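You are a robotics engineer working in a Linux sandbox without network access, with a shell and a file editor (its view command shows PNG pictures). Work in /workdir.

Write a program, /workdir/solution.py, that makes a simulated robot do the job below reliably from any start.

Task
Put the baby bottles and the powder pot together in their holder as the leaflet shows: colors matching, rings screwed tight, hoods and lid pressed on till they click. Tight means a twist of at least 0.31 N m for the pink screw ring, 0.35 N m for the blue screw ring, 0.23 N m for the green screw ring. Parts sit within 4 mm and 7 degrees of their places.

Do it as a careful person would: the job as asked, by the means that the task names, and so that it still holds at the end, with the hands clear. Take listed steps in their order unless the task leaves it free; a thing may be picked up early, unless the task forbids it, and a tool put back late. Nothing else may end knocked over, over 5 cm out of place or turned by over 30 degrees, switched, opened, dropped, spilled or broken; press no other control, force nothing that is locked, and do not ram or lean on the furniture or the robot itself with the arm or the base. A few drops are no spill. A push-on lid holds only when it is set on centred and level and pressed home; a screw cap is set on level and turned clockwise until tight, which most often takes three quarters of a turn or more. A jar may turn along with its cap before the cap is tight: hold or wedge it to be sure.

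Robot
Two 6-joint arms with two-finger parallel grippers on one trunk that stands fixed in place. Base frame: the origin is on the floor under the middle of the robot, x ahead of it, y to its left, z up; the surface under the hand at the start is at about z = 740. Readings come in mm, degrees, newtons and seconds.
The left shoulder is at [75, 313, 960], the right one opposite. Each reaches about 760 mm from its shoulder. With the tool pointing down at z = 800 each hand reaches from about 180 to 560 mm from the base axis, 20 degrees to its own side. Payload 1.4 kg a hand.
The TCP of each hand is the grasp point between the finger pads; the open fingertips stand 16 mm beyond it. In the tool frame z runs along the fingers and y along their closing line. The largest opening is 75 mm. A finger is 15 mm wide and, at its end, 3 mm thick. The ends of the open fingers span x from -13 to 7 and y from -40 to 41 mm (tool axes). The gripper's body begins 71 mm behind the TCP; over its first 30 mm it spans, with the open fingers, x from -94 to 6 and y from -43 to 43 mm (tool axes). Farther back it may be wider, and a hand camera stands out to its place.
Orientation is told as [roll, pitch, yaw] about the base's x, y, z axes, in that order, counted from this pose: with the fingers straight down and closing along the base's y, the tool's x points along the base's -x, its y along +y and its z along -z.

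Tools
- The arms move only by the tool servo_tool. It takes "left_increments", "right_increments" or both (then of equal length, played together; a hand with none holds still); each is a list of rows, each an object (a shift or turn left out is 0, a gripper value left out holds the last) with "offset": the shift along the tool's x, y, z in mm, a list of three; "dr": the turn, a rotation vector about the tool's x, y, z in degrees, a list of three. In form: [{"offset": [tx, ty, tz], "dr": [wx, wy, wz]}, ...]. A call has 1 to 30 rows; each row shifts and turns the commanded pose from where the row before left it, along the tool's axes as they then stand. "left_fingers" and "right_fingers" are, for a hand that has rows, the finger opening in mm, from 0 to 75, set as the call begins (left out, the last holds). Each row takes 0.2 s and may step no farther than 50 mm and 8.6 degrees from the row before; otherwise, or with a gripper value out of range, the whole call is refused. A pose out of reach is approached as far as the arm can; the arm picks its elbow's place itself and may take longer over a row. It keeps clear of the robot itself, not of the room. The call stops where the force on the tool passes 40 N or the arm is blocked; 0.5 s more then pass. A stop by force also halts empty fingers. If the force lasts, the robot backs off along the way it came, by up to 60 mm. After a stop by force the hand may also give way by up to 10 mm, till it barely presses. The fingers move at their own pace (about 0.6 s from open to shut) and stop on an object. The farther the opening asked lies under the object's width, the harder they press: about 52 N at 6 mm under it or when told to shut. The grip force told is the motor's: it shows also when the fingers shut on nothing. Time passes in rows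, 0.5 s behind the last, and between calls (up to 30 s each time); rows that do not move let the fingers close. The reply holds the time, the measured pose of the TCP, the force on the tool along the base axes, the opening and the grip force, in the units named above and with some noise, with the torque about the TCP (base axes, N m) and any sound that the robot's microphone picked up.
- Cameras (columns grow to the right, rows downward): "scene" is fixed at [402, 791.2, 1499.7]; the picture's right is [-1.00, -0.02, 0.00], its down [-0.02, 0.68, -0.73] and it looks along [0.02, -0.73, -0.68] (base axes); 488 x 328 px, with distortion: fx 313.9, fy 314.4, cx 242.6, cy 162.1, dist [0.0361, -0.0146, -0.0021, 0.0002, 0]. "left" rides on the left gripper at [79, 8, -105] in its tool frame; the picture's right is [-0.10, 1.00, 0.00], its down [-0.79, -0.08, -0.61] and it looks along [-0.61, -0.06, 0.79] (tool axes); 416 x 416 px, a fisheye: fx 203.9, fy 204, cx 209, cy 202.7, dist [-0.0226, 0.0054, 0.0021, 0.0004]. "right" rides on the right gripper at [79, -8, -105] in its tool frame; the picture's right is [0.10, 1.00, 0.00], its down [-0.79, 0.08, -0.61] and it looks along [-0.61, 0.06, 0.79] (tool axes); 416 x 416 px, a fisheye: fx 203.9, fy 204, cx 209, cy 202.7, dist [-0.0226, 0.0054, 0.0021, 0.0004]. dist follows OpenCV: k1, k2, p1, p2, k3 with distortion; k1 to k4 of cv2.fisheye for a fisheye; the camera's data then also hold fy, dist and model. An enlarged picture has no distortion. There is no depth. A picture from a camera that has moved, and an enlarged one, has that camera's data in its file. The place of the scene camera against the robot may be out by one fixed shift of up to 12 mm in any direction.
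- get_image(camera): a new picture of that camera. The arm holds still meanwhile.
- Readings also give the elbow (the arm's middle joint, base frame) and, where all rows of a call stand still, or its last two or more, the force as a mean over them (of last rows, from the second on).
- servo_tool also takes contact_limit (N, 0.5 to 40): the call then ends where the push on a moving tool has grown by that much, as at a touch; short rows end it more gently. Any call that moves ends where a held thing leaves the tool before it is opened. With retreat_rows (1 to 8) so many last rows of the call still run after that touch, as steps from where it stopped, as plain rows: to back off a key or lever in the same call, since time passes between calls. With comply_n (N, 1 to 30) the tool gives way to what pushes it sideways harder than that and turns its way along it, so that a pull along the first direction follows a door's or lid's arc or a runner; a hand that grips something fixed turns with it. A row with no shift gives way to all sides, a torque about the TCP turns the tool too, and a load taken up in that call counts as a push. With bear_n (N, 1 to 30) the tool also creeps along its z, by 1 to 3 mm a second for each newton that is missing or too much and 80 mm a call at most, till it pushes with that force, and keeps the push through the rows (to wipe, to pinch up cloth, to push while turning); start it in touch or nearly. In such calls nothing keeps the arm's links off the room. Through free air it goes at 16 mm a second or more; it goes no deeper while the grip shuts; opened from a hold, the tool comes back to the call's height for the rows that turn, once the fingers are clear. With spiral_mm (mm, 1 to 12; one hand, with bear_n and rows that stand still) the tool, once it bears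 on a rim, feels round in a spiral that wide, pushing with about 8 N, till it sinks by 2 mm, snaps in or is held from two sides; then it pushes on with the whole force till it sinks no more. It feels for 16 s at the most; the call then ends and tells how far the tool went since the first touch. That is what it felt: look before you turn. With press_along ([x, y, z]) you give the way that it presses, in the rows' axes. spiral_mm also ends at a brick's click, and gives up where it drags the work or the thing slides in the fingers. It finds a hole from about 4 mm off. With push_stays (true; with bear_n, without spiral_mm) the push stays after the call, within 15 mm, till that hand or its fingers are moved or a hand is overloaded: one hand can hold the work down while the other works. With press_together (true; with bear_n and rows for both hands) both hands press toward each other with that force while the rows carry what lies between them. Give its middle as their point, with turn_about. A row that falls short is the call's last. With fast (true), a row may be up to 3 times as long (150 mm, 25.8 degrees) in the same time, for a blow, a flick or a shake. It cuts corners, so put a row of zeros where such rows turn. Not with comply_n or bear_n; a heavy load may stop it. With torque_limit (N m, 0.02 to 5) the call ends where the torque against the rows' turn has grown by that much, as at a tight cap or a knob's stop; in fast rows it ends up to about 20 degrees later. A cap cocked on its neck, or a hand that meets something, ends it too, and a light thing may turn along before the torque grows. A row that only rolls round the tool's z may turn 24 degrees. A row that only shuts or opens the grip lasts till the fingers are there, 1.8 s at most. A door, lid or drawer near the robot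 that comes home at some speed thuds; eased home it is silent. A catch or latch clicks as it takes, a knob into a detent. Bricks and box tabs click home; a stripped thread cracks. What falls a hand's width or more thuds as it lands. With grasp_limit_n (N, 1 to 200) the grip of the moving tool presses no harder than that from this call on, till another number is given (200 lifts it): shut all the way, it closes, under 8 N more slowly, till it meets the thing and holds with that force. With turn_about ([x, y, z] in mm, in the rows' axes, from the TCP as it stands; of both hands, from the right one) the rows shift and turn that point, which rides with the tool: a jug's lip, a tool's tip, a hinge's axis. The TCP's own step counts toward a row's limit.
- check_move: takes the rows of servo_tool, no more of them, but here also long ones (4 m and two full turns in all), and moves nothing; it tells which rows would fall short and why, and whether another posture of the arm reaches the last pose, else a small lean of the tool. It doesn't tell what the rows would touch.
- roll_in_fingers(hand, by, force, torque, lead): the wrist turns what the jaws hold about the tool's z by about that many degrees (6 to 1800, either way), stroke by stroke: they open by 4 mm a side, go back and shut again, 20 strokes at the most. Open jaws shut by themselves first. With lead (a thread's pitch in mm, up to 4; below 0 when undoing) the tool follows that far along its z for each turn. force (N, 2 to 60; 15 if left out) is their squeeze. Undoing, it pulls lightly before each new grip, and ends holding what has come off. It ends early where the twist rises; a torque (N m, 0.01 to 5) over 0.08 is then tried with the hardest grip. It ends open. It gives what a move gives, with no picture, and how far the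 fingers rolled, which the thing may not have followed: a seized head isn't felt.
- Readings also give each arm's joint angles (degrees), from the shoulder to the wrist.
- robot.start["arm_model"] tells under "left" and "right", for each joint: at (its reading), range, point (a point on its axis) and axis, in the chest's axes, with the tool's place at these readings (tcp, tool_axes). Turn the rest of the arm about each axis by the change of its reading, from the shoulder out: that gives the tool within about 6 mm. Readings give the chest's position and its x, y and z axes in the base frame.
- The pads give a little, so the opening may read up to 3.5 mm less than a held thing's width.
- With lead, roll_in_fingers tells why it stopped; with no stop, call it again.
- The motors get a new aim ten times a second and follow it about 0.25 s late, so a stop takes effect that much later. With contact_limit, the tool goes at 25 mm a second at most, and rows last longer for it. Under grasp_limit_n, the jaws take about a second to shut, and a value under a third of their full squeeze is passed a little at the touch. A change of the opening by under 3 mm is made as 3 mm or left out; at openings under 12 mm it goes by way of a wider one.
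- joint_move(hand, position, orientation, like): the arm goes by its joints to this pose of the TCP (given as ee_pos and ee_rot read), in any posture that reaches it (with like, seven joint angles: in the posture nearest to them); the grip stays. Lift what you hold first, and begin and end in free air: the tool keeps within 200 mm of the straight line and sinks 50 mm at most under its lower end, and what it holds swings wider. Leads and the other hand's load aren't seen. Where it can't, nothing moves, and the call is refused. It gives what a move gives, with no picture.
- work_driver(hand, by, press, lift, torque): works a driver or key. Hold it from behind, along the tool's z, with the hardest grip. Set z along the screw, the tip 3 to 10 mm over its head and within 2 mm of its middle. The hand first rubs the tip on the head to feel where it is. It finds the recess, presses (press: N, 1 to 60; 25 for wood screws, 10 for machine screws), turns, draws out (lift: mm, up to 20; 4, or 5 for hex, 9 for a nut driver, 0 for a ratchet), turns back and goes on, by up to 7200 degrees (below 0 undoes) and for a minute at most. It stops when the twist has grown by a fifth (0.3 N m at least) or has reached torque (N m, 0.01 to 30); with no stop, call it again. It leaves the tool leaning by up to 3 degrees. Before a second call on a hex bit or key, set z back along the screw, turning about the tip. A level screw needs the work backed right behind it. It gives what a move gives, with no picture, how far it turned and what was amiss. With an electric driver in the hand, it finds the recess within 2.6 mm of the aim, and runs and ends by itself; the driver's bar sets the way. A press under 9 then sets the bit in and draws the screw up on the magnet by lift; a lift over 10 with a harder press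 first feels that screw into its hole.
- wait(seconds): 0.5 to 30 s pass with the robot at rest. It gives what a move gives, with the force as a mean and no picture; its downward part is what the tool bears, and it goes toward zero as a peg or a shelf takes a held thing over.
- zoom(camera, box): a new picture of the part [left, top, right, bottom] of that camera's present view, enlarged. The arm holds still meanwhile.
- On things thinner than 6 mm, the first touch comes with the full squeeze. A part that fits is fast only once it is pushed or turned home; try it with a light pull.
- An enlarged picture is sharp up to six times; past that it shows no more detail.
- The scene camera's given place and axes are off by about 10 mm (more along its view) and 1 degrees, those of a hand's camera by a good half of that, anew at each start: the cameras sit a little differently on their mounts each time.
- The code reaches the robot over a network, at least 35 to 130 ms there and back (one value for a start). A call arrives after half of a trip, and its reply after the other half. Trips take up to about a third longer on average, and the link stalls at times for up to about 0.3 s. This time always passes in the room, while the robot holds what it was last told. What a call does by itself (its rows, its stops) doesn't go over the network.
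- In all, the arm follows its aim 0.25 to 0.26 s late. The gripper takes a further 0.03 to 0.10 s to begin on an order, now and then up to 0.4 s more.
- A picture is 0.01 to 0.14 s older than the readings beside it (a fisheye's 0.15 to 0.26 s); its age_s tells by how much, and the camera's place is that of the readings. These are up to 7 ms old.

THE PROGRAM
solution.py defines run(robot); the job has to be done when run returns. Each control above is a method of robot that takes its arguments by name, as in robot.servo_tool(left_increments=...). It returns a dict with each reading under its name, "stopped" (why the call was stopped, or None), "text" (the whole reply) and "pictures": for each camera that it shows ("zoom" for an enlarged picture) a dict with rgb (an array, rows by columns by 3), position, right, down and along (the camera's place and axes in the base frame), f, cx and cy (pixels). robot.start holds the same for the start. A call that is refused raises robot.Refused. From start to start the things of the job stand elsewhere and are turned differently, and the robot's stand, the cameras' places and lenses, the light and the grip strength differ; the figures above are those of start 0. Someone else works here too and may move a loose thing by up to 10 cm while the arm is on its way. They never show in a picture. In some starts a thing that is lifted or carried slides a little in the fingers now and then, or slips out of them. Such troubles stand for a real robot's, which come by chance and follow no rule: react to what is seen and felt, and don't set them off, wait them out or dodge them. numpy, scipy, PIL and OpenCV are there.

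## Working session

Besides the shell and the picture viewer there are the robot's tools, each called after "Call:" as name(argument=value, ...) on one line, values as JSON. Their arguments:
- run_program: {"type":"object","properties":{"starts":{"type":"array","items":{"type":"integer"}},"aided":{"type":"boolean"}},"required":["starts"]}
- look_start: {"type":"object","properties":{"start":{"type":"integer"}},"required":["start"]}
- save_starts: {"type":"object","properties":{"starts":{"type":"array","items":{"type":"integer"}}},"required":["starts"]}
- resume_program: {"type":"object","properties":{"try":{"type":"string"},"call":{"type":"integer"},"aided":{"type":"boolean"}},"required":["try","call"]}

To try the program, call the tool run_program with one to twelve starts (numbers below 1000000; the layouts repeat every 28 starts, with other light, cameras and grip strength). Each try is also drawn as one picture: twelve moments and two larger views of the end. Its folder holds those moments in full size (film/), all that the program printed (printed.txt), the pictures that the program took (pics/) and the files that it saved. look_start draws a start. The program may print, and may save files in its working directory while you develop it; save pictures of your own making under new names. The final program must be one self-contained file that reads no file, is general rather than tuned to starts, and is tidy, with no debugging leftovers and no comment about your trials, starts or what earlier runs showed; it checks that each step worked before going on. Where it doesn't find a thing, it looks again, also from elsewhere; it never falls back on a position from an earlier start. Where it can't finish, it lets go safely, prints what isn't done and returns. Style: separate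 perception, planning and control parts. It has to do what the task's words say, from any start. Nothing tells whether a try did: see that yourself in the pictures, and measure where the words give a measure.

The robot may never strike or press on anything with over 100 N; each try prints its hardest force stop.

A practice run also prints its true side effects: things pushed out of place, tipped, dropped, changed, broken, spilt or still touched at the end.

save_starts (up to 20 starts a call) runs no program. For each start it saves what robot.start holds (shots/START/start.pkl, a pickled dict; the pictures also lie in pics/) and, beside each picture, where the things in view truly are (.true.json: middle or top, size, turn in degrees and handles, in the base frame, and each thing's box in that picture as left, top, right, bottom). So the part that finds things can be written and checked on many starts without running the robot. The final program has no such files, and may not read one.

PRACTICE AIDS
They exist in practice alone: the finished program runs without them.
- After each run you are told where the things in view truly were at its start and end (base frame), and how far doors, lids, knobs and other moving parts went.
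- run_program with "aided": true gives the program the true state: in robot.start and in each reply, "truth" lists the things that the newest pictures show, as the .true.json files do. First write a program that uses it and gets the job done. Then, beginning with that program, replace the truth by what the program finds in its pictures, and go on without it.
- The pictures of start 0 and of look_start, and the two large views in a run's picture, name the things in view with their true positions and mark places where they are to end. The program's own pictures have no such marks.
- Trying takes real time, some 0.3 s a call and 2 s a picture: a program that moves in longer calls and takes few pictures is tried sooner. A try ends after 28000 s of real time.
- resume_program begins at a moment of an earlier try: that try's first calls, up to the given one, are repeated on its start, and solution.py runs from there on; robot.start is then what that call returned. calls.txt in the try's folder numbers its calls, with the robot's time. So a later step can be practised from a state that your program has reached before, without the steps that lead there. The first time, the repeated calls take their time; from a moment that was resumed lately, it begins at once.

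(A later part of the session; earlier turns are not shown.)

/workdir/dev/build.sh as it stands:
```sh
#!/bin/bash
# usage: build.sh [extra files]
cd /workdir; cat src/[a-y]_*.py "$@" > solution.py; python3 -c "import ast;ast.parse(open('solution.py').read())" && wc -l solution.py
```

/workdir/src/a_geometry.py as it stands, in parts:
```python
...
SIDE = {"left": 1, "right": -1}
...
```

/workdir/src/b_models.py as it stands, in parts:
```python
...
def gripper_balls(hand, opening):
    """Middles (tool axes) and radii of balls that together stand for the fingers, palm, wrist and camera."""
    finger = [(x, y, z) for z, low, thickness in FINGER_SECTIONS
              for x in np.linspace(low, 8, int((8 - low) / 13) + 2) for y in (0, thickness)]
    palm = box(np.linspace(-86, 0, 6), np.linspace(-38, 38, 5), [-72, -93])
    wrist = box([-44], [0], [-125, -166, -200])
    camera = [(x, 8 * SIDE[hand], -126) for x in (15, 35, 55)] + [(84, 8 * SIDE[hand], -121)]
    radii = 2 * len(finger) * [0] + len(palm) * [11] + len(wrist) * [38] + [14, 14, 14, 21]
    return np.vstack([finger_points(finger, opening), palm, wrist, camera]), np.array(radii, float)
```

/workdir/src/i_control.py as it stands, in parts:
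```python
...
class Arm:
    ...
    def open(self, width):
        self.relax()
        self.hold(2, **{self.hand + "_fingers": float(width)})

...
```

```bash
cd /workdir && cat src/e_search.py src/f_room.py exp/z_log.py
```

```text
# =============================================================================
# Perception: finding the parts
# =============================================================================

# The ways in which a part rests: the tilt of its axis and the height of its origin over the table.
USUAL_RESTS = {"well": [(0, PLATE)], "vent": [(81, 3.6), (0, 10)]}
FALLEN_RESTS = {"bottle": [(90, 25.8)], "pot": [(90, 26)], "hood": [(90, 26), (180, 45)], "teat": [(110, 16.4)],
                "ring": [(90, 26), (180, 21.5)], "lid": [(180, 12)]}


@dataclass
class Sighting:
    """A part as one picture shows it, in the camera's frame."""
    picture: Picture
    kind: str
    colour: str
    seen: np.ndarray
    score: float

    @property
    def part(self):
        return Part(self.kind, self.colour, self.picture.camera @ self.seen)


def resting_pose(spot, azimuth, tilt, height):
    return pose(flat(spot) + (TABLE + height) * Z, about(2, azimuth) @ about(1, tilt))


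def patches(picture, part, view, thorough):
    """For each patch of the part's colour: its middle, or pixels all over it where it is larger than the part."""
    mask = ((picture.paint(part) > 0.5) & view).astype(np.uint8)
    _, labels, stats, middles = cv2.connectedComponentsWithStats(mask)
    for label in np.flatnonzero(stats[1:, cv2.CC_STAT_AREA] >= 12) + 1:
        pixel = picture.pixel_size(picture.on_level(middles[label], TABLE + 30))
        size = stats[label, cv2.CC_STAT_AREA] * pixel ** 2 / part.shape.patch
        seeds = middles[label][None][:int(0.2 < size < 2.6)]
        if size > 1.5 and thorough:
            step = int(12 / pixel) + 1
            seeds = np.vstack([seeds, step * np.argwhere(labels[::step, ::step] == label)[:, ::-1]])
        spots = picture.on_level(seeds, TABLE + 30)
        yield seeds[(spots[:, 0] > 100) & (spots[:, 0] < 900) & (np.abs(spots[:, 1]) < 950)]


def guesses(picture, part, pixel, tilt, height):
    """The ways in which the part may rest at a tilt so that its colour shows at the pixel."""
    lying = 0 < tilt < 180
    for azimuth in range(0, 360, 15) if lying else [0]:
        rest = resting_pose(np.zeros(3), azimuth, tilt, height)
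        mark = apply(rest, part.shape.mark)
        spot = picture.on_level(pixel, mark[2])
        bulge = 0.75 * part.shape.radius * (part.kind == "bottle" and not lying)
        yield part.at(shifted(rest, spot - mark + bulge * unit(flat(spot - picture.eye))))


def judge(picture, part, search, others=(), loose=6.0):
    """Fits a part near a guess and scores the fit from 0 to 1; loose tells how far its height may be off."""
    tilt = (3, 3, 10) if abs(part.axis[2]) < 0.9 else 0
    fit = fit_parts(picture, [part], search, (30, 30, loose), tilt, others)
    found = part.at(fit.motion @ part.pose)
    score = np.sqrt(fit.quality * overlap(picture, found, others)) * ramp(fit.share, 0.3, 0.7)
    return Sighting(picture, part.kind, part.colour, inverse(picture.camera) @ found.pose, float(score))


def detect(picture, wanted, known=(), thorough=False, fallen=False):
    """All that looks like one of the wanted (kind, colour) pairs and is none of the known parts."""
    found, view = [], picture.open_view(known)
    for kind, colour in sorted(set(wanted)):
        part = Part(kind, colour, pose())
        rests = USUAL_RESTS.get(kind, [(0, 0)]) + fallen * FALLEN_RESTS.get(kind, [])
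        for seeds, rest in itertools.product(patches(picture, part, view, thorough), rests):
            if 0 < rest[0] < 180 and len(seeds) > 8:
                seeds = seeds[::len(seeds) // 8]
            rough = [(overlap(picture, guess), guess) for seed in seeds for guess in guesses(picture, part, seed, *rest)]
            rough.sort(key=lambda item: -item[0])
            found += [judge(picture, guess, 14.0, known) for score, guess in rough[:1 + 3 * thorough] if score > 0.12]
    return [sighting for sighting in found if sighting.score > 0.3]


def calibrate(pictures, tracks):
    """Adjusts the arm models so that all sightings of each part agree, and tells where the parts' centres lie."""
    models = list(dict.fromkeys(picture.model for picture in pictures))
    sightings = [sighting for track in tracks for sighting in track]
    owner = np.repeat(np.arange(len(tracks)), [len(track) for track in tracks])
    hands = np.array([s.picture.model.hand for s in sightings])
    q, slack = (np.array([getattr(s.picture, key) for s in sightings]) for key in ("q", "slack"))
    seen = np.array([apply(s.seen, SHAPES[s.kind].centre) for s in sightings])
    distance = length(seen)[:, None]
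    doubt = np.array([[2.0 if s.kind in ("teat", "vent", "well") else 1.0] for s in sightings])
    spots = np.array([np.median([s.part.centre for s in track], 0) for track in tracks])
    kinds = [track[0].kind for track in tracks]
    levels = np.array([TABLE + SHAPES[kind].centre[2] + PLATE * (kind == "well") for kind in kinds])
    loose = np.array([100.0 if kind == "vent" else 0.5 for kind in kinds])
    size = len(ArmModel.USUAL)
    known = {}

    def cameras(model, terms):
        if (model.hand, terms.tobytes()) not in known:
            model.errors = model.USUAL + model.SPREAD * terms
            known[model.hand, terms.tobytes()] = model.tool(q, slack) @ model.mount * (hands == model.hand)[:, None, None]
        return known[model.hand, terms.tobytes()]

    def misfit(x):
        terms, centres = x[:len(models) * size], spots + x[len(models) * size:].reshape(-1, 3)
        camera = sum(cameras(model, own) for model, own in zip(models, terms.reshape(-1, size)))
        expected = apply(inverse(camera), centres[owner][:, None])[:, 0]
        across = (unit(expected) - unit(seen)) * distance / (0.5 + 0.0015 * distance) / np.sqrt(doubt)
        deep = (length(expected)[:, None] / distance - 1) / (0.025 * doubt ** 2)
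        return np.concatenate([across.ravel(), deep.ravel(), (centres[:, 2] - levels) / loose, terms])

    x = np.concatenate([(m.errors - m.USUAL) / m.SPREAD for m in models] + [np.zeros(spots.size)])
    for loss, scale in (("soft_l1", 3.0), ("cauchy", 2.5)):
        x = least_squares(misfit, x, loss=loss, f_scale=scale, max_nfev=25, ftol=1e-4).x
        known.clear()
    for model, terms in zip(models, x[:len(models) * size].reshape(-1, size)):
        model.errors = model.USUAL + model.SPREAD * terms
    for picture in pictures:
        picture.locate()
    return spots + x[len(models) * size:].reshape(-1, 3)


def gather(sightings, wanted, radius):
    """The best supported place for each wanted part, as lists of sightings; no two share a place."""
    centres = np.array([s.part.centre for s in sightings]).reshape(-1, 3)
    groups = []
    for seed, centre in zip(sightings, centres):
        near = [s for s, gap in zip(sightings, length(flat(centres - centre)))
                if gap < radius and (s.kind, s.colour) == (seed.kind, seed.colour)]
        groups.append(list({id(s.picture): s for s in sorted(near, key=lambda s: s.score)}.values()))
    groups.sort(key=lambda group: -sum(s.score ** 4 for s in group))
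    tracks, missing, taken = [], list(wanted), []
    for group in groups:
        centre = np.median([s.part.centre for s in group], 0)
        if (group[0].kind, group[0].colour) in missing and all(length(flat(centre - t)) > 28 for t in taken):
            missing.remove((group[0].kind, group[0].colour))
            tracks.append(group)
            taken.append(centre)
    return tracks


def merged(track, centre=None):
    """One part out of its sightings."""
    parts = [sighting.part for sighting in track]
    weights = np.array([s.score ** 4 / length(s.seen[:3, 3]) ** 2 for s in track])
    axes = np.array([part.axis for part in parts])
    leader = max(axes, key=lambda axis: weights[angle_between(axes, axis) < 20].sum())
    weights = weights * (angle_between(axes, leader) < 20)
    axis = unit(weights @ axes) if leader[2] < 0.9 else Z
    centre = weights @ np.array([part.centre for part in parts]) / weights.sum() if centre is None else centre
    return parts[0].at(pose(centre - parts[0].shape.centre[2] * axis, align(Z, axis)))


def holder_wells(middle, azimuth):
    return [Part("well", colour, resting_pose(middle + offset * direction(azimuth), azimuth, 0, PLATE))
            for colour, offset in zip(WELL_ORDER, WELL_OFFSETS)]


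def holder_through(wells):
    """All wells of the holder, from two or more of them that agree; none if there are no such."""
    for count in (4, 3, 2):
        for some in itertools.combinations(wells, count):
            offsets = np.array([WELL_OFFSETS[WELL_ORDER.index(well.colour)] for well in some])
            feet = np.array([flat(well.foot) for well in some])
            azimuth = heading((offsets - offsets.mean()) @ feet)
            middles = feet - np.outer(offsets, direction(azimuth))
            if np.ptp(offsets) > 0 and length(middles - middles.mean(0)).max() < 7:
                return holder_wells(middles.mean(0), azimuth)
    return []


def cross_check(pictures, parts, known=()):
    """Sightings of the parts in all the pictures that should show them."""
    sightings = [judge(picture, part, 5.0, [*known, *(p for p in parts if length(p.centre - part.centre) > 40)], 1.5)
                 for part in parts for picture in pictures
                 if length(part.centre - picture.eye) < 620 and picture.sees(part.centre)]
    return [sighting for sighting in sightings if sighting.score > 0.42]


def seek(pictures, wanted, known, fallen):
    """Those of the wanted parts on which two or more of the pictures agree."""
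    sightings = [s for picture in pictures for s in detect(picture, wanted, known, True, fallen)]
    leads = [merged(track) for track in gather(sightings, 4 * wanted, 16.0)]
    sightings = [sighting for lead in leads for sighting in cross_check(pictures, [lead], known)]
    return [merged(track) for track in gather(sightings, wanted, 16.0) if len(track) > 1]


def lacking(parts):
    wanted = list(KIT)
    for part in parts:
        wanted.remove((part.kind, part.colour))
    return wanted


def take_stock(pictures):
    """Calibrates the arms on the survey's pictures and tells where the parts are."""
    for model in {picture.model for picture in pictures}:
        model.tint = wood_tint([picture for picture in pictures if picture.model is model])
    sightings = [sighting for picture in pictures for sighting in detect(picture, KIT)]
    single = [item for item in KIT if KIT.count(item) == 1]
    for wanted, radius, least in ((single, 60.0, 0.55), (KIT, 20.0, 0.5)):
        tracks = gather([s for s in sightings if s.score > least], wanted, radius)
        calibrate(pictures, [track for track in tracks if len(track) > 1])
    leads = [merged(track) for track in gather(sightings, KIT + 2 * [("teat", "amber")], 16.0)]
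    tracks = [track for track in gather(cross_check(pictures, leads), KIT, 16.0) if len(track) > 1]
    parts = [merged(track, centre) for track, centre in zip(tracks, calibrate(pictures, tracks))]
    parts = holder_through([p for p in parts if p.kind == "well"]) + [p for p in parts if p.kind != "well"]
    return parts + seek(pictures, lacking(parts), parts, False)


# =============================================================================
# Perception: what else stands on the table
# =============================================================================

POST_HEIGHT, POST_RADIUS, POST_PITCH = 45.0, 9.0, 68.5
STAND_HALF = (95.0, 30.0)


class Room:
    """A map of heights. Space is empty where the pictures show the bare table or the floor through it."""
    CELL = 5.0
    ORIGIN = np.array([50.0, -850.0, TABLE])
    SIZE = (180, 340, 72)

    def __init__(self, pictures, parts):
        self.ground = self.ORIGIN + self.CELL * np.moveaxis(np.indices(self.SIZE[:2] + (1,)), 0, -1)[:, :, 0]
        views = [picture.open_view(parts) for picture in pictures]
        woods = [ndimage.binary_erosion(picture.colour("wood") > 0.5) for picture in pictures]
        hits, looks = self.votes(pictures, [np.logical_and(woods, views), views])
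        labels, _ = ndimage.label(ndimage.binary_opening(hits >= np.maximum(2, 0.4 * looks), iterations=2))
        self.wood = labels == np.bincount(labels[labels > 0]).argmax()
        table = cv2.convexHull(np.argwhere(self.wood)[:, ::-1].astype(np.int32))
        table = cv2.fillConvexPoly(np.zeros(self.SIZE[:2], np.uint8), table, 1) > 0
        inner, bare = ndimage.binary_erosion(table, iterations=4), ndimage.binary_erosion(self.wood, iterations=3)
        clear, telling = [], []
        for picture, wood, view in zip(pictures, woods, views):
            pixels = picture.grid(1)
            behind = self.cells(picture.on_level(pixels, TABLE))[:2]
            beside = ~inner[behind] & (picture.rays(pixels)[..., 2] < -0.6) & (picture.colour("grey") > 0.5)
            clear.append(view & (wood | beside))
            telling.append(view & bare[behind])
        self.heights = self.carve(pictures, views, clear, telling)
        self.posts = self.find_posts(pictures, [picture.open_view() for picture in pictures])
        self.wood |= table & np.any([self.under(part, 25.0) for part in parts], 0)
        self.forget(parts)

    def cells(self, points):
        index = np.clip(np.round((points - self.ORIGIN) / self.CELL), 0, np.array(self.SIZE) - 1).astype(int)
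        return tuple(np.moveaxis(index, -1, 0))

    def votes(self, pictures, masks, height=0.0, where=True):
        """For each list of masks, one mask a picture: on how many of them each cell lies at a height."""
        rows, columns = np.nonzero(np.broadcast_to(where, self.SIZE[:2]))
        points = self.ground[rows, columns] + height * Z
        counts = np.zeros((len(masks),) + self.SIZE[:2], int)
        for picture, *own in zip(pictures, *masks):
            pixels = picture.pixels(points)
            shown = picture.lens.covers(pixels) & (length(points - picture.eye) < 750)
            u, v = np.round(pixels[shown]).astype(int).T
            counts[:, rows[shown], columns[shown]] += np.array([mask[v, u] for mask in own])
        return counts

    def carve(self, pictures, views, clear, telling):
        """A column is solid up to where it is first seen through, or as high as it hides bare table."""
        hiding = np.logical_and(telling, np.logical_not(clear))
        heights, base, solid = np.zeros(self.SIZE[:2]), True, True
        for height in np.arange(0.0, self.CELL * self.SIZE[2] - 60, 8.0):
            hits, looks, hides, tells = self.votes(pictures, [clear, views, hiding, telling], height, base)
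            thinnest = np.ones(2 * [int(max(2, height / 30))])
            solid = ndimage.binary_opening(solid & (hits < np.maximum(2, 0.3 * looks)) & (hits < looks), thinnest)
            tall = ndimage.binary_opening((hides > 0.8 * tells) & (tells > 1), thinnest)
            heights[solid | tall] = 1.1 * height + 4.0
            base = heights > 0
        return base * ndimage.grey_dilation(ndimage.grey_closing(heights, (4, 4)), (2, 2))

    def find_posts(self, pictures, views):
        """The three hollow posts of the vents' stand, told by their dark mouths; none if they don't show."""
        low = np.kron(ndimage.binary_dilation((self.heights > 0) & (self.heights < 150), iterations=2), np.ones((2, 2)))
        index = np.argwhere(low)
        points = self.ORIGIN + np.c_[(index - 0.5) * self.CELL / 2, np.full(len(index), POST_HEIGHT)]
        darkness, looks = np.zeros((2,) + low.shape)
        for picture, view in zip(pictures, views):
            light, pixels = np.log(picture.rgb.mean(-1) + 5), picture.pixels(points)
            shown = picture.lens.covers(pixels) & (length(points - picture.eye) < 500)
            u, v = np.round(pixels[shown]).astype(int).T
            darkness[tuple(index[shown].T)] += ((cv2.GaussianBlur(light, (0, 0), 3.0) - light) * view)[v, u]
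            looks[tuple(index[shown].T)] += view[v, u]
        darkness = ndimage.grey_dilation(darkness / (looks + 1), (2, 2))
        steps = POST_PITCH * direction(np.arange(0.0, 180.0, 2.0))[:, None] * [[-1], [0], [1]]
        middles = np.argsort(-darkness[tuple(index.T)])[:400]
        trios = np.round(index[middles, None, None] + steps[..., :2] * 2 / self.CELL).astype(int)
        scores = ndimage.map_coordinates(darkness, np.moveaxis(trios, -1, 0), order=0)
        best = np.unravel_index(np.sqrt(np.maximum(scores, 0)).sum(-1).argmax(), scores.shape[:2])
        return points[middles[best[0]]] + steps[best[1]] if np.median(scores[best]) > 0.15 else np.zeros((0, 3))

    def under(self, part, margin):
        """The cells over which a part lies."""
        spine = apply(part.pose, np.linspace(0, part.shape.height, 12)[:, None] * Z)
        radius = 8.0 if part.kind == "vent" and part.axis[2] < 0.9 else part.shape.reach
        return length(flat(self.ground[:, :, None] - spine)).min(-1) < radius + margin

    def forget(self, parts):
        """Takes out of the map what is known to be parts of the set."""
        for part in parts:
            self.heights[self.under(part, 6.0)] = 0.0
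        stand = self.stand_distance(self.ground)
        self.heights[stand < 22] = 0.0
        filled = self.CELL * np.arange(self.SIZE[2]) < self.heights[..., None] - 5.0
        self.distances = (self.CELL * ndimage.distance_transform_edt(~filled) - self.CELL / 2).astype(np.float32)
        self.bare = self.CELL * ndimage.distance_transform_edt(self.wood & (self.heights == 0) & (stand > 0))

    def stand_distance(self, points):
        distance = np.full(points.shape[:-1], 99.0)
        if len(self.posts):
            near = length(points - self.posts[1]) < 170
            x, y, z = ((points[near] - self.posts[1]) @ about(2, heading(self.posts[2] - self.posts[0]))).T
            plate = np.c_[np.abs(x) - STAND_HALF[0], np.abs(y) - STAND_HALF[1], z + POST_HEIGHT - PLATE]
            posts = np.c_[np.hypot(np.minimum(np.abs(x), np.abs(np.abs(x) - POST_PITCH)), y) - POST_RADIUS, z - 2]
            distance[near] = np.minimum(length(np.maximum(plate, 0)), length(np.maximum(posts, 0)))
        return distance

    def distance(self, points):
        return np.minimum(self.distances[self.cells(points)], self.stand_distance(points))

    def space(self, points):
        """How far the bare table reaches round each point."""
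        return self.bare[self.cells(points)[:2]]


# ---------------------------------------------------------------- development log
import pickle, time as _time, functools, traceback, os, copy
np.set_printoptions(precision=1, suppress=True, linewidth=220)
_LOG = open('log.txt', 'w'); _PICS = open('looks.pkl', 'wb'); _S = dict(calls=0, job=None, depth=0, pics=0, truth=None)
def log(*a):
    j = _S['job']; t = j.body.reply['time'] if j else 0
    print('%6.1f #%d' % (t, _S['calls']), '  ' * _S['depth'], *a, file=_LOG, flush=True)
def _lean(T): return int(round(np.degrees(np.arcsin(-T[2, 0]))))
def _fmt(v):
    if isinstance(v, Part): return '%s@%s/%.0f' % (v.name, v.centre.round(1), angle_between(v.axis, Z))
    if isinstance(v, Arm): return v.hand[0].upper()
    if isinstance(v, Carry): return 'Carry(%s %s%s lean %d -> %s %s lean %d cost %.1f)' % (v.hand, _fmt(v.part), '' if v.handling is HANDLING[v.part.kind] else ' SPARE', _lean(v.part.frame @ v.grasp), 'seat' if v.goal.well else 'rest', v.goal.centre.round(), _lean(v.end), v.cost)
    if isinstance(v, np.ndarray) and v.shape == (4, 4): return 'T%s yaw %d lean %d' % (v[:3, 3].round(1), heading(-v[:3, 0]), _lean(v))
    if isinstance(v, np.ndarray): return str(v.round(1)) if v.size < 7 else 'arr%s' % (v.shape,)
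    if isinstance(v, (tuple, list)): return '(' + ', '.join(_fmt(x) for x in v[:5]) + ')'
    if isinstance(v, float): return '%.2f' % v
    if isinstance(v, Picture): return 'pic%d' % getattr(v, 'number', -1)
    if isinstance(v, Fit): return 'Fit q%.2f s%.2f' % (v.quality, v.share)
    if isinstance(v, Sighting): return 'Sight %.2f %s' % (v.score, _fmt(v.part))
    return str(v)[:60]
def _wrap(cls, name, after=None):
    f = getattr(cls, name)
    @functools.wraps(f)
    def g(self, *a, **k):
        log(name, *[_fmt(x) for x in a]); _S['depth'] += 1
        try: r = f(self, *a, **k)
        except Mishap as e: log('MISHAP', e); raise
        finally: _S['depth'] -= 1
        extra = after(self, *a) if after else ''
        if r is not None or extra: log(' ', name, '->', _fmt(r), extra or '')
        return r
    setattr(cls, name, g)
def _true(point, n=1):
    T = _S['truth'] or []
    T = sorted(T, key=lambda t: length(np.array(t['centre']) - point))[:n]
    return ' '.join('[%s %s yaw %s tilt %s z%s]' % (t['name'], t['centre'], t['yaw'], t['tilt'], t['foot_top_z']) for t in T)
_call = Body.call
def _logged_call(self, control, ways=None, **k):
    r = _call(self, control, ways, **k); _S['calls'] += 1
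    if r.get('truth'): _S['truth'] = r['truth']
    if control == 'servo_tool':
        special = {x: (np.round(v, 2) if x != 'press_along' else '') for x, v in k.items() if not x.endswith('increments')}
        for h in SIDE:
            if h + '_increments' in k and (r['stopped'] or r.get('heard') or set(special) - {'left_fingers', 'right_fingers'}):
                a = self.arms[h]
                log('.', h[0], len(k[h + '_increments']), ' '.join('%s=%s' % x for x in special.items()), _fmt(a.tool), 'F', r.get(h + '_mean force', r[h + '_ft_force']), 'M', r[h + '_ft_torque'], 'w', a.opening, r.get('heard') or '', (r['stopped'] or '')[:150],
                    {x: v for x, v in r.items() if not x.startswith(('left', 'right', 'chest')) and x not in ('stopped', 'text', 'time', 'truth', 'pictures', 'heard')} or '')
    return r
Body.call = _logged_call
_pinit = Picture.__init__
def _logged_picture(self, data, arm):
    _pinit(self, data, arm); j = _S['job']; self.number = _S['pics']; _S['pics'] += 1
    d = dict(data); d['rgb'] = cv2.imencode('.png', data['rgb'])[1]
    parts = [(p.kind, p.colour, p.pose, j.parts.index(p.well) if p.well else None) for p in j.parts] if j else []
    pickle.dump(dict(n=self.number, data=d, hand=arm.hand, q=arm.q, slack=arm.slack, w=arm.opening, model=dict(arm.model.__dict__), parts=parts, truth=_S['truth'], held=j.parts.index(j.hold.part) if j and j.hold else None), _PICS); _PICS.flush()
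Picture.__init__ = _logged_picture
def _wrapf(name, show):
    f = globals()[name]
    def g(*a, **k):
        r = f(*a, **k); s = show(r, *a)
        if s: log('~', name, s)
        return r
    globals()[name] = g
_wrapf('fit_tilted', lambda r, pic, part, *a: '%s %s d%s score %.2f %s' % (_fmt(pic), _fmt(r[0]), (r[0].centre - part.centre).round(1), r[1], _true(r[0].centre)))
_wrapf('judge', lambda r, pic, part, *a: not pic.lens.fisheye and '%s %s d%s %s' % (_fmt(pic), _fmt(r), (r.part.centre - part.centre).round(1), _true(r.part.centre)))
_wrapf('fit_parts', lambda r, pic, parts, *a: (len(parts) > 1 or parts[0].kind == 'well' or parts[0].well) and _S['job'] and _S['job'].planner and '%s %s %s d%s' % (_fmt(pic), [p.kind for p in parts], _fmt(r), (apply(r.motion, parts[-1].centre) - parts[-1].centre).round(1)))
_review = review
def review(picture, parts, carried):
    before = [p.centre for p in parts]; gone = _review(picture, parts, carried)
    moved = ['%s %s' % (p.name, (p.centre - b).round()) for p, b in zip(parts, before) if length(p.centre - b) > 9]
    if moved or gone: log('~ review', _fmt(picture), 'moved', moved, 'gone', [p.name for p in gone])
    return gone
for _n in ('take_stock', 'look_round', 'take', 'relay', 'seat', 'sight_seat', 'press', 'tighten', 'screw', 'twist', 'press_home', 'let_go', 'lower_on'):
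    _wrap(Job, _n)
_wrap(Job, 'look_at_held', lambda j, arm: 'inside %s axis %s' % (j.hold.inside[:3, 3].round(1), (100 * j.hold.inside[:3, 2]).round()))
_centre = Arm.centre
def _logged_centre(self, point, target, within):
    a = (target - apply(self.tool, point)).round(1); c = _S['calls']; _centre(self, point, target, within)
    log('centre', a, '->', (target - apply(self.tool, point)).round(1), _S['calls'] - c)
Arm.centre = _logged_centre
_step = Job.step
def _logged_step(self):
    state = {k: v for k, v in self.__dict__.items() if k not in ('body', 'arms')}
    arms = {h: {k: v for k, v in a.__dict__.items() if k != 'body'} for h, a in self.arms.items()}
    def plain(o):
        return o
    if not os.path.exists('room.pkl'): pickle.dump(self.planner.room.__dict__, open('room.pkl', 'wb'))
    P = self.parts
    pickle.dump(dict(parts=[(p.kind, p.colour, p.pose, P.index(p.well) if p.well else None, p in self.fast, self.hops[p]) for p in P], front=self.planner.front,
                     failures=dict(self.failures), surveys=self.surveys, unsure=self.unsure, holder_set=self.holder_set,
                     arms={h: dict(model=dict(a.model.__dict__), lens=dict(a.lens.__dict__), q=a.q, slack=a.slack, droop=a.droop, trail=a.trail) for h, a in self.arms.items()}),
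                open('state_%d.pkl' % _S['calls'], 'wb'))
    log('=== step, cpu %.0f' % _time.process_time())
    if STOP_AT and STOP_AT(self): return False
    return _step(self)
Job.step = _logged_step
STOP_AT = None; RESUME = None
def _resumed(robot, folder, call):
    st = pickle.load(open(f'{folder}/state_{call}.pkl', 'rb')); first = robot.start
    start = pickle.load(open('/workdir/shots/0/start.pkl', 'rb'))
    robot.start = dict(robot.wait(seconds=0.5), pictures=start['pictures']); job = Job(robot); _S['calls'] = call + 1
    for h, a in job.arms.items():
        d = st['arms'][h]; a.model.__dict__.update(d['model']); a.lens.__dict__.update(d['lens']); a.slack, a.droop, a.trail = d['slack'], d['droop'], d['trail']
    job.parts[:] = [Part(*p[:3]) for p in st['parts']]
    for p, (_, _, _, w, fast, hops) in zip(job.parts, st['parts']):
        p.well = None if w is None else job.parts[w]; job.hops[p] = hops
        if fast: job.fast.add(p)
    room = Room.__new__(Room); room.__dict__ = pickle.load(open(f'{folder}/room.pkl', 'rb'))
    job.planner = Planner({h: a.model for h, a in job.arms.items()}, room, job.parts); job.planner.front = st['front']
    job.surveys, job.unsure, job.holder_set = st['surveys'], st['unsure'], st['holder_set']
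    job.take_stock = lambda: None
    return job
def run(robot):
    job = _resumed(robot, *RESUME) if RESUME else Job(robot); _S['job'] = job
    try: job.assemble()
    except Mishap as mishap: print(f"Stopping: {mishap}")
    except Exception: traceback.print_exc(file=_LOG); _LOG.flush(); print(traceback.format_exc()[-900:])
    job.report(); print('time %.0f calls %d cpu %.0f' % (job.body.reply['time'], _S['calls'], _time.process_time()))
```

```bash
cd /workdir && python3 - <<'E'
import re
p='src/b_models.py'; s=open(p).read()
s=s.replace('''    camera = [(x, 8 * SIDE[hand], -126) for x in (15, 35, 55)] + [(84, 8 * SIDE[hand], -121)]
    radii = 2 * len(finger) * [0] + len(palm) * [11] + len(wrist) * [38] + [14, 14, 14, 21]''','''    camera = [(x, 8 * SIDE[hand], -126) for x in (15, 35, 55)] + [(82, 8 * SIDE[hand], -122)]
    radii = 2 * len(finger) * [0] + len(palm) * [11] + len(wrist) * [38] + [14, 14, 14, 18]''')
open(p,'w').write(s)
E
echo "" > exp/zz.py; dev/build.sh exp/z_log.py exp/zz.py; cat dev/lib.py
```

```text
2447 solution.py
import glob,pickle,sys,json,time,os
for f in sorted(glob.glob('/workdir/src/[a-y]_*.py')): exec(compile(open(f).read(),f,'exec'))
np.set_printoptions(precision=2,suppress=True,linewidth=200)
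from mont import mont
from PIL import Image
campose=camera_pose
def truth_parts(T):
    out=[]
    for t in T:
        n=t['name']; p=np.array(t['centre']); col=n.split()[0]; p0=np.array([p[0],p[1],t['foot_top_z'][0]])
        if 'holder' in n:
            for i,c in enumerate(WELL_ORDER): out.append(('well',c,pose(p0+direction(t['yaw'])*(i-1.5)*WELL_PITCH+PLATE*Z)))
        elif 'baby' in n: out.append(('bottle',col,pose(p0)))
        elif 'ring' in n: out.append(('ring',col,pose(p0)))
        elif 'hood' in n: out.append(('hood',col,pose(p0)))
        elif 'teat' in n: out.append(('teat','amber',pose(p0)))
        elif 'lid' in n: out.append(('lid','yellow',pose(p0)))
        elif 'pot' in n: out.append(('pot','cream',pose(p0)))
    return out
def draw(pic,parts,k=2,img=None,others=(),txt=None):
    im=cv2.resize(np.clip(pic.rgb,0,255).astype(np.uint8),None,fx=k,fy=k,interpolation=cv2.INTER_CUBIC) if img is None else img
    for i,part in enumerate(parts):
        if not pic.sees(part.centre,-40): continue
        e=outline(pic,part,[p for p in others if p is not part])
        for p,c in zip(e.pixels,e.coloured):
            x,y=(p+.5)*k-.5; cv2.circle(im,(int(round(x*8)),int(round(y*8))),5,(255,0,0) if c else (0,255,255),-1,cv2.LINE_AA,3)
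        if len(e.pixels) and txt: cv2.putText(im,txt[i],tuple((e.pixels.min(0)*k).astype(int)),0,0.4,(255,255,0))
    return im
def things(s):
    seen={}
    for c in ('scene','left','right'):
        for t in json.load(open(f'/workdir/shots/{s%28}/pics/000_{c}.true.json'))['things']:
            seen[(t['name'],tuple(t['centre']))]=t
    return list(seen.values())
class FakeArm: pass
def load_survey(s,run=None,cal=False):
    run=run or [r for r in ('011','023','024') if glob.glob(f'/workdir/runs/{r}_start{s}/log.pkl')][0]
    L=pickle.load(open(f'/workdir/runs/{run}_start{s}/log.pkl','rb')); pics=[]; arms={}
    for h in SIDE:
        l=[x for x in L if x['h']==h]; st=l[0]
        nominal=inverse(forward(h,st['q']))@camera_pose(st['pic'])
        old=pickle.load(open(f'/workdir/dev/stock{s}.pkl','rb'))[0][h]
        a=FakeArm(); a.model=ArmModel(h,old[1]); a.nominal=nominal
        if cal: a.model.errors=old[0].copy()
        arms[h]=a
        for x in l:
            if x['tag']=='survey' or x['tag']=='start':
                a.q,a.slack,a.opening=x['q'],x['slack'],x['w']; pics.append(Picture(x['pic'],a))
    for a in arms.values(): a.model.tint=wood_tint([p for p in pics if p.model is a.model])
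    return arms,pics
def truth_list(s):
    out=[(k,c,apply(p,SHAPES[k].centre)) for k,c,p in truth_parts(things(s))]
    for t in things(s):
        if 'vent' in t['name']: out.append(('vent','teal',np.array(t['centre'],float)))
    return out
def old_parts(s): return [Part(*p) for p in pickle.load(open(f'/workdir/dev/stock{s}.pkl','rb'))[1]]
def gauge(parts,s):
    """similarity-free offset field: returns function truth->model"""
    A=[];B=[]
    for p in parts:
        for k,c,x in truth_list(s):
            if (k,c)==(p.kind,p.colour) and k in('ring','hood','well','bottle','pot') and length(x-p.centre)<40: A.append(x[:2]);B.append(p.centre[:2])
    A,B=np.array(A),np.array(B); a,b=A.mean(0),B.mean(0); u,_,v=np.linalg.svd((B-b).T@(A-a)); R=np.eye(3); R[:2,:2]=u@v
    return pose(np.r_[b,0]-R@np.r_[a,0],R)
def looks(run):
    f=open(glob.glob(f'/workdir/runs/{run}*/looks.pkl')[0],'rb'); out=[]
    while True:
        try: out.append(pickle.load(f))
        except EOFError: return out
def mk_model(d):
    m=ArmModel.__new__(ArmModel); m.__dict__.update(d); return m
def mk_parts(L):
    P=[Part(*p[:3]) for p in L]
    for p,l in zip(P,L): p.well=None if l[3] is None else P[l[3]]
    return P
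def revive(x):
    a=FakeArm(); a.model=mk_model(x['model']); a.q,a.slack,a.opening=x['q'],x['slack'],x['w']
    d=dict(x['data']); d['rgb']=cv2.imdecode(d['rgb'],1); return Picture(d,a),mk_parts(x['parts'])
def state(run,call):
    folder=glob.glob(f'/workdir/runs/{run}*')[0]; st=pickle.load(open(f'{folder}/state_{call}.pkl','rb'))
    room=Room.__new__(Room); room.__dict__=pickle.load(open(f'{folder}/room.pkl','rb'))
    pl=Planner({h:mk_model(a['model']) for h,a in st['arms'].items()},room,mk_parts(st['parts'])); pl.front=st['front']
    return pl,st
```

Call:
run_program(starts=[20], aided=true)

```text
start 20: the program ran to its end; ended at 394 s after 259 calls; force stops 0; side effects: bb teat2 is still touched; picture: runs/027_start20/film.png
truly, at the start (base frame, mm): bottle holder middle [393.0, -203.0, 757.0], turned -89.0 degrees; pink baby bottle middle [376.0, 174.0, 796.0], turned -142.0 degrees; vent tube middle [565.0, -282.0, 752.0], turned -114.0 degrees; rubber teat middle [244.0, -109.0, 758.0], turned 109.0 degrees; blue baby bottle middle [345.0, 16.0, 796.0], turned -98.0 degrees; vent tube middle [441.0, -524.0, 756.0], turned -123.0 degrees; rubber teat middle [389.0, -434.0, 758.0], turned 12.0 degrees; green baby bottle middle [290.0, 112.0, 796.0], turned -101.0 degrees; vent tube middle [564.0, -497.0, 752.0], turned -172.0 degrees; rubber teat middle [321.0, -574.0, 758.0], turned -122.0 degrees; milk powder pot middle [515.0, -174.0, 770.0], turned 19.0 degrees; pink screw ring middle [595.0, -593.0, 751.0], turned 151.0 degrees; pink bottle hood middle [523.0, 172.0, 762.0], turned -131.0 degrees; blue screw ring middle [308.0, -444.0, 751.0], turned 37.0 degrees; blue bottle hood middle [266.0, 12.0, 762.0], turned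 -115.0 degrees; green screw ring middle [272.0, -333.0, 751.0], turned 86.0 degrees
truly, at the end (base frame, mm): bottle holder middle [393.0, -203.0, 757.0], turned -89.0 degrees; pink baby bottle middle [391.0, -83.0, 804.0], turned -144.0 degrees; vent tube middle [391.0, -83.0, 825.0], turned 54.0 degrees; rubber teat middle [244.0, -109.0, 758.0], turned 109.0 degrees; blue baby bottle middle [393.0, -164.0, 804.0], turned -133.0 degrees; vent tube middle [394.0, -243.0, 825.0], turned -126.0 degrees; rubber teat middle [400.0, -171.0, 888.0], turned 9.0 degrees; green baby bottle middle [394.0, -243.0, 804.0], turned -101.0 degrees; vent tube middle [393.0, -163.0, 825.0], turned 126.0 degrees; rubber teat middle [464.0, -303.0, 1183.0], turned -69.0 degrees; milk powder pot middle [395.0, -323.0, 779.0], turned 19.0 degrees; pink screw ring middle [595.0, -593.0, 751.0], turned 151.0 degrees; pink bottle hood middle [523.0, 172.0, 762.0], turned -131.0 degrees; blue screw ring middle [308.0, -444.0, 751.0], turned 37.0 degrees; blue bottle hood middle [266.0, 12.0, 762.0], turned -115.0 degrees; green screw ring middle [272.0, -333.0, 751.0], turned 86.0 degrees
amber teat: it does not go into its place
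amber teat: a call was refused (row 1 steps farther than a row can; nothing moved)
amber teat: a call was refused (row 1 steps farther than a row can; nothing moved)
amber teat: a call was refused (row 1 steps farther than a row can; nothing moved)
amber teat: a call was refused (row 1 steps farther than a row can; nothing moved)
amber teat: a call was refused (row 1 steps farther than a row can; nothing moved)
amber teat: a call was refused (row 1 steps farther than a row can; nothing moved)
amber teat: a call was refused (row 1 steps farther than a row can; nothing moved)
amber teat: a call was refused (row 1 steps farther than a row can; nothing moved)
amber teat: a call was refused (row 1 steps farther than a row can; nothing moved)
amber teat: a call was refused (row 1 steps farther than a row can; nothing moved)
amber teat: a call was refused (row 1 steps farther than a row can; nothing moved)
amber teat: a call was refused (row 1 steps farther than a row can; nothing moved)
amber teat: a call was refused (row 1 steps farther than a row can; nothing moved)
amber teat: a call was refused (row 1 steps farther than a row can; nothing moved)
blue ring: a call was refused (row 1 steps farther than a row can; nothing moved)
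blue ring: a call was refused (row 1 steps farther than a row can; nothing moved)
blue ring: a call was refused (row 1 steps farther than a row can; nothing moved)
blue ring: a call was refused (row 1 steps farther than a row can; nothing moved)
blue ring: a call was refused (row 1 steps farther than a row can; nothing moved)
yellow lid: a call was refused (row 1 steps farther than a row can; nothing moved)
yellow lid: a call was refused (row 1 steps farther than a row can; nothing moved)
yellow lid: a call was refused (row 1 steps farther than a row can; nothing moved)
yellow lid: a call was refused (row 1 steps farther than a row can; nothing moved)
yellow lid: a call was refused (row 1 steps farther than a row can; nothing moved)
Stopping: a call was refused (row 1 steps farther than a row can; nothing moved)
Not done: yellow lid, green hood, pink hood, blue ring, green ring, pink ring, amber teat, blue hood, amber teat
time 372 calls 234 cpu 93
```

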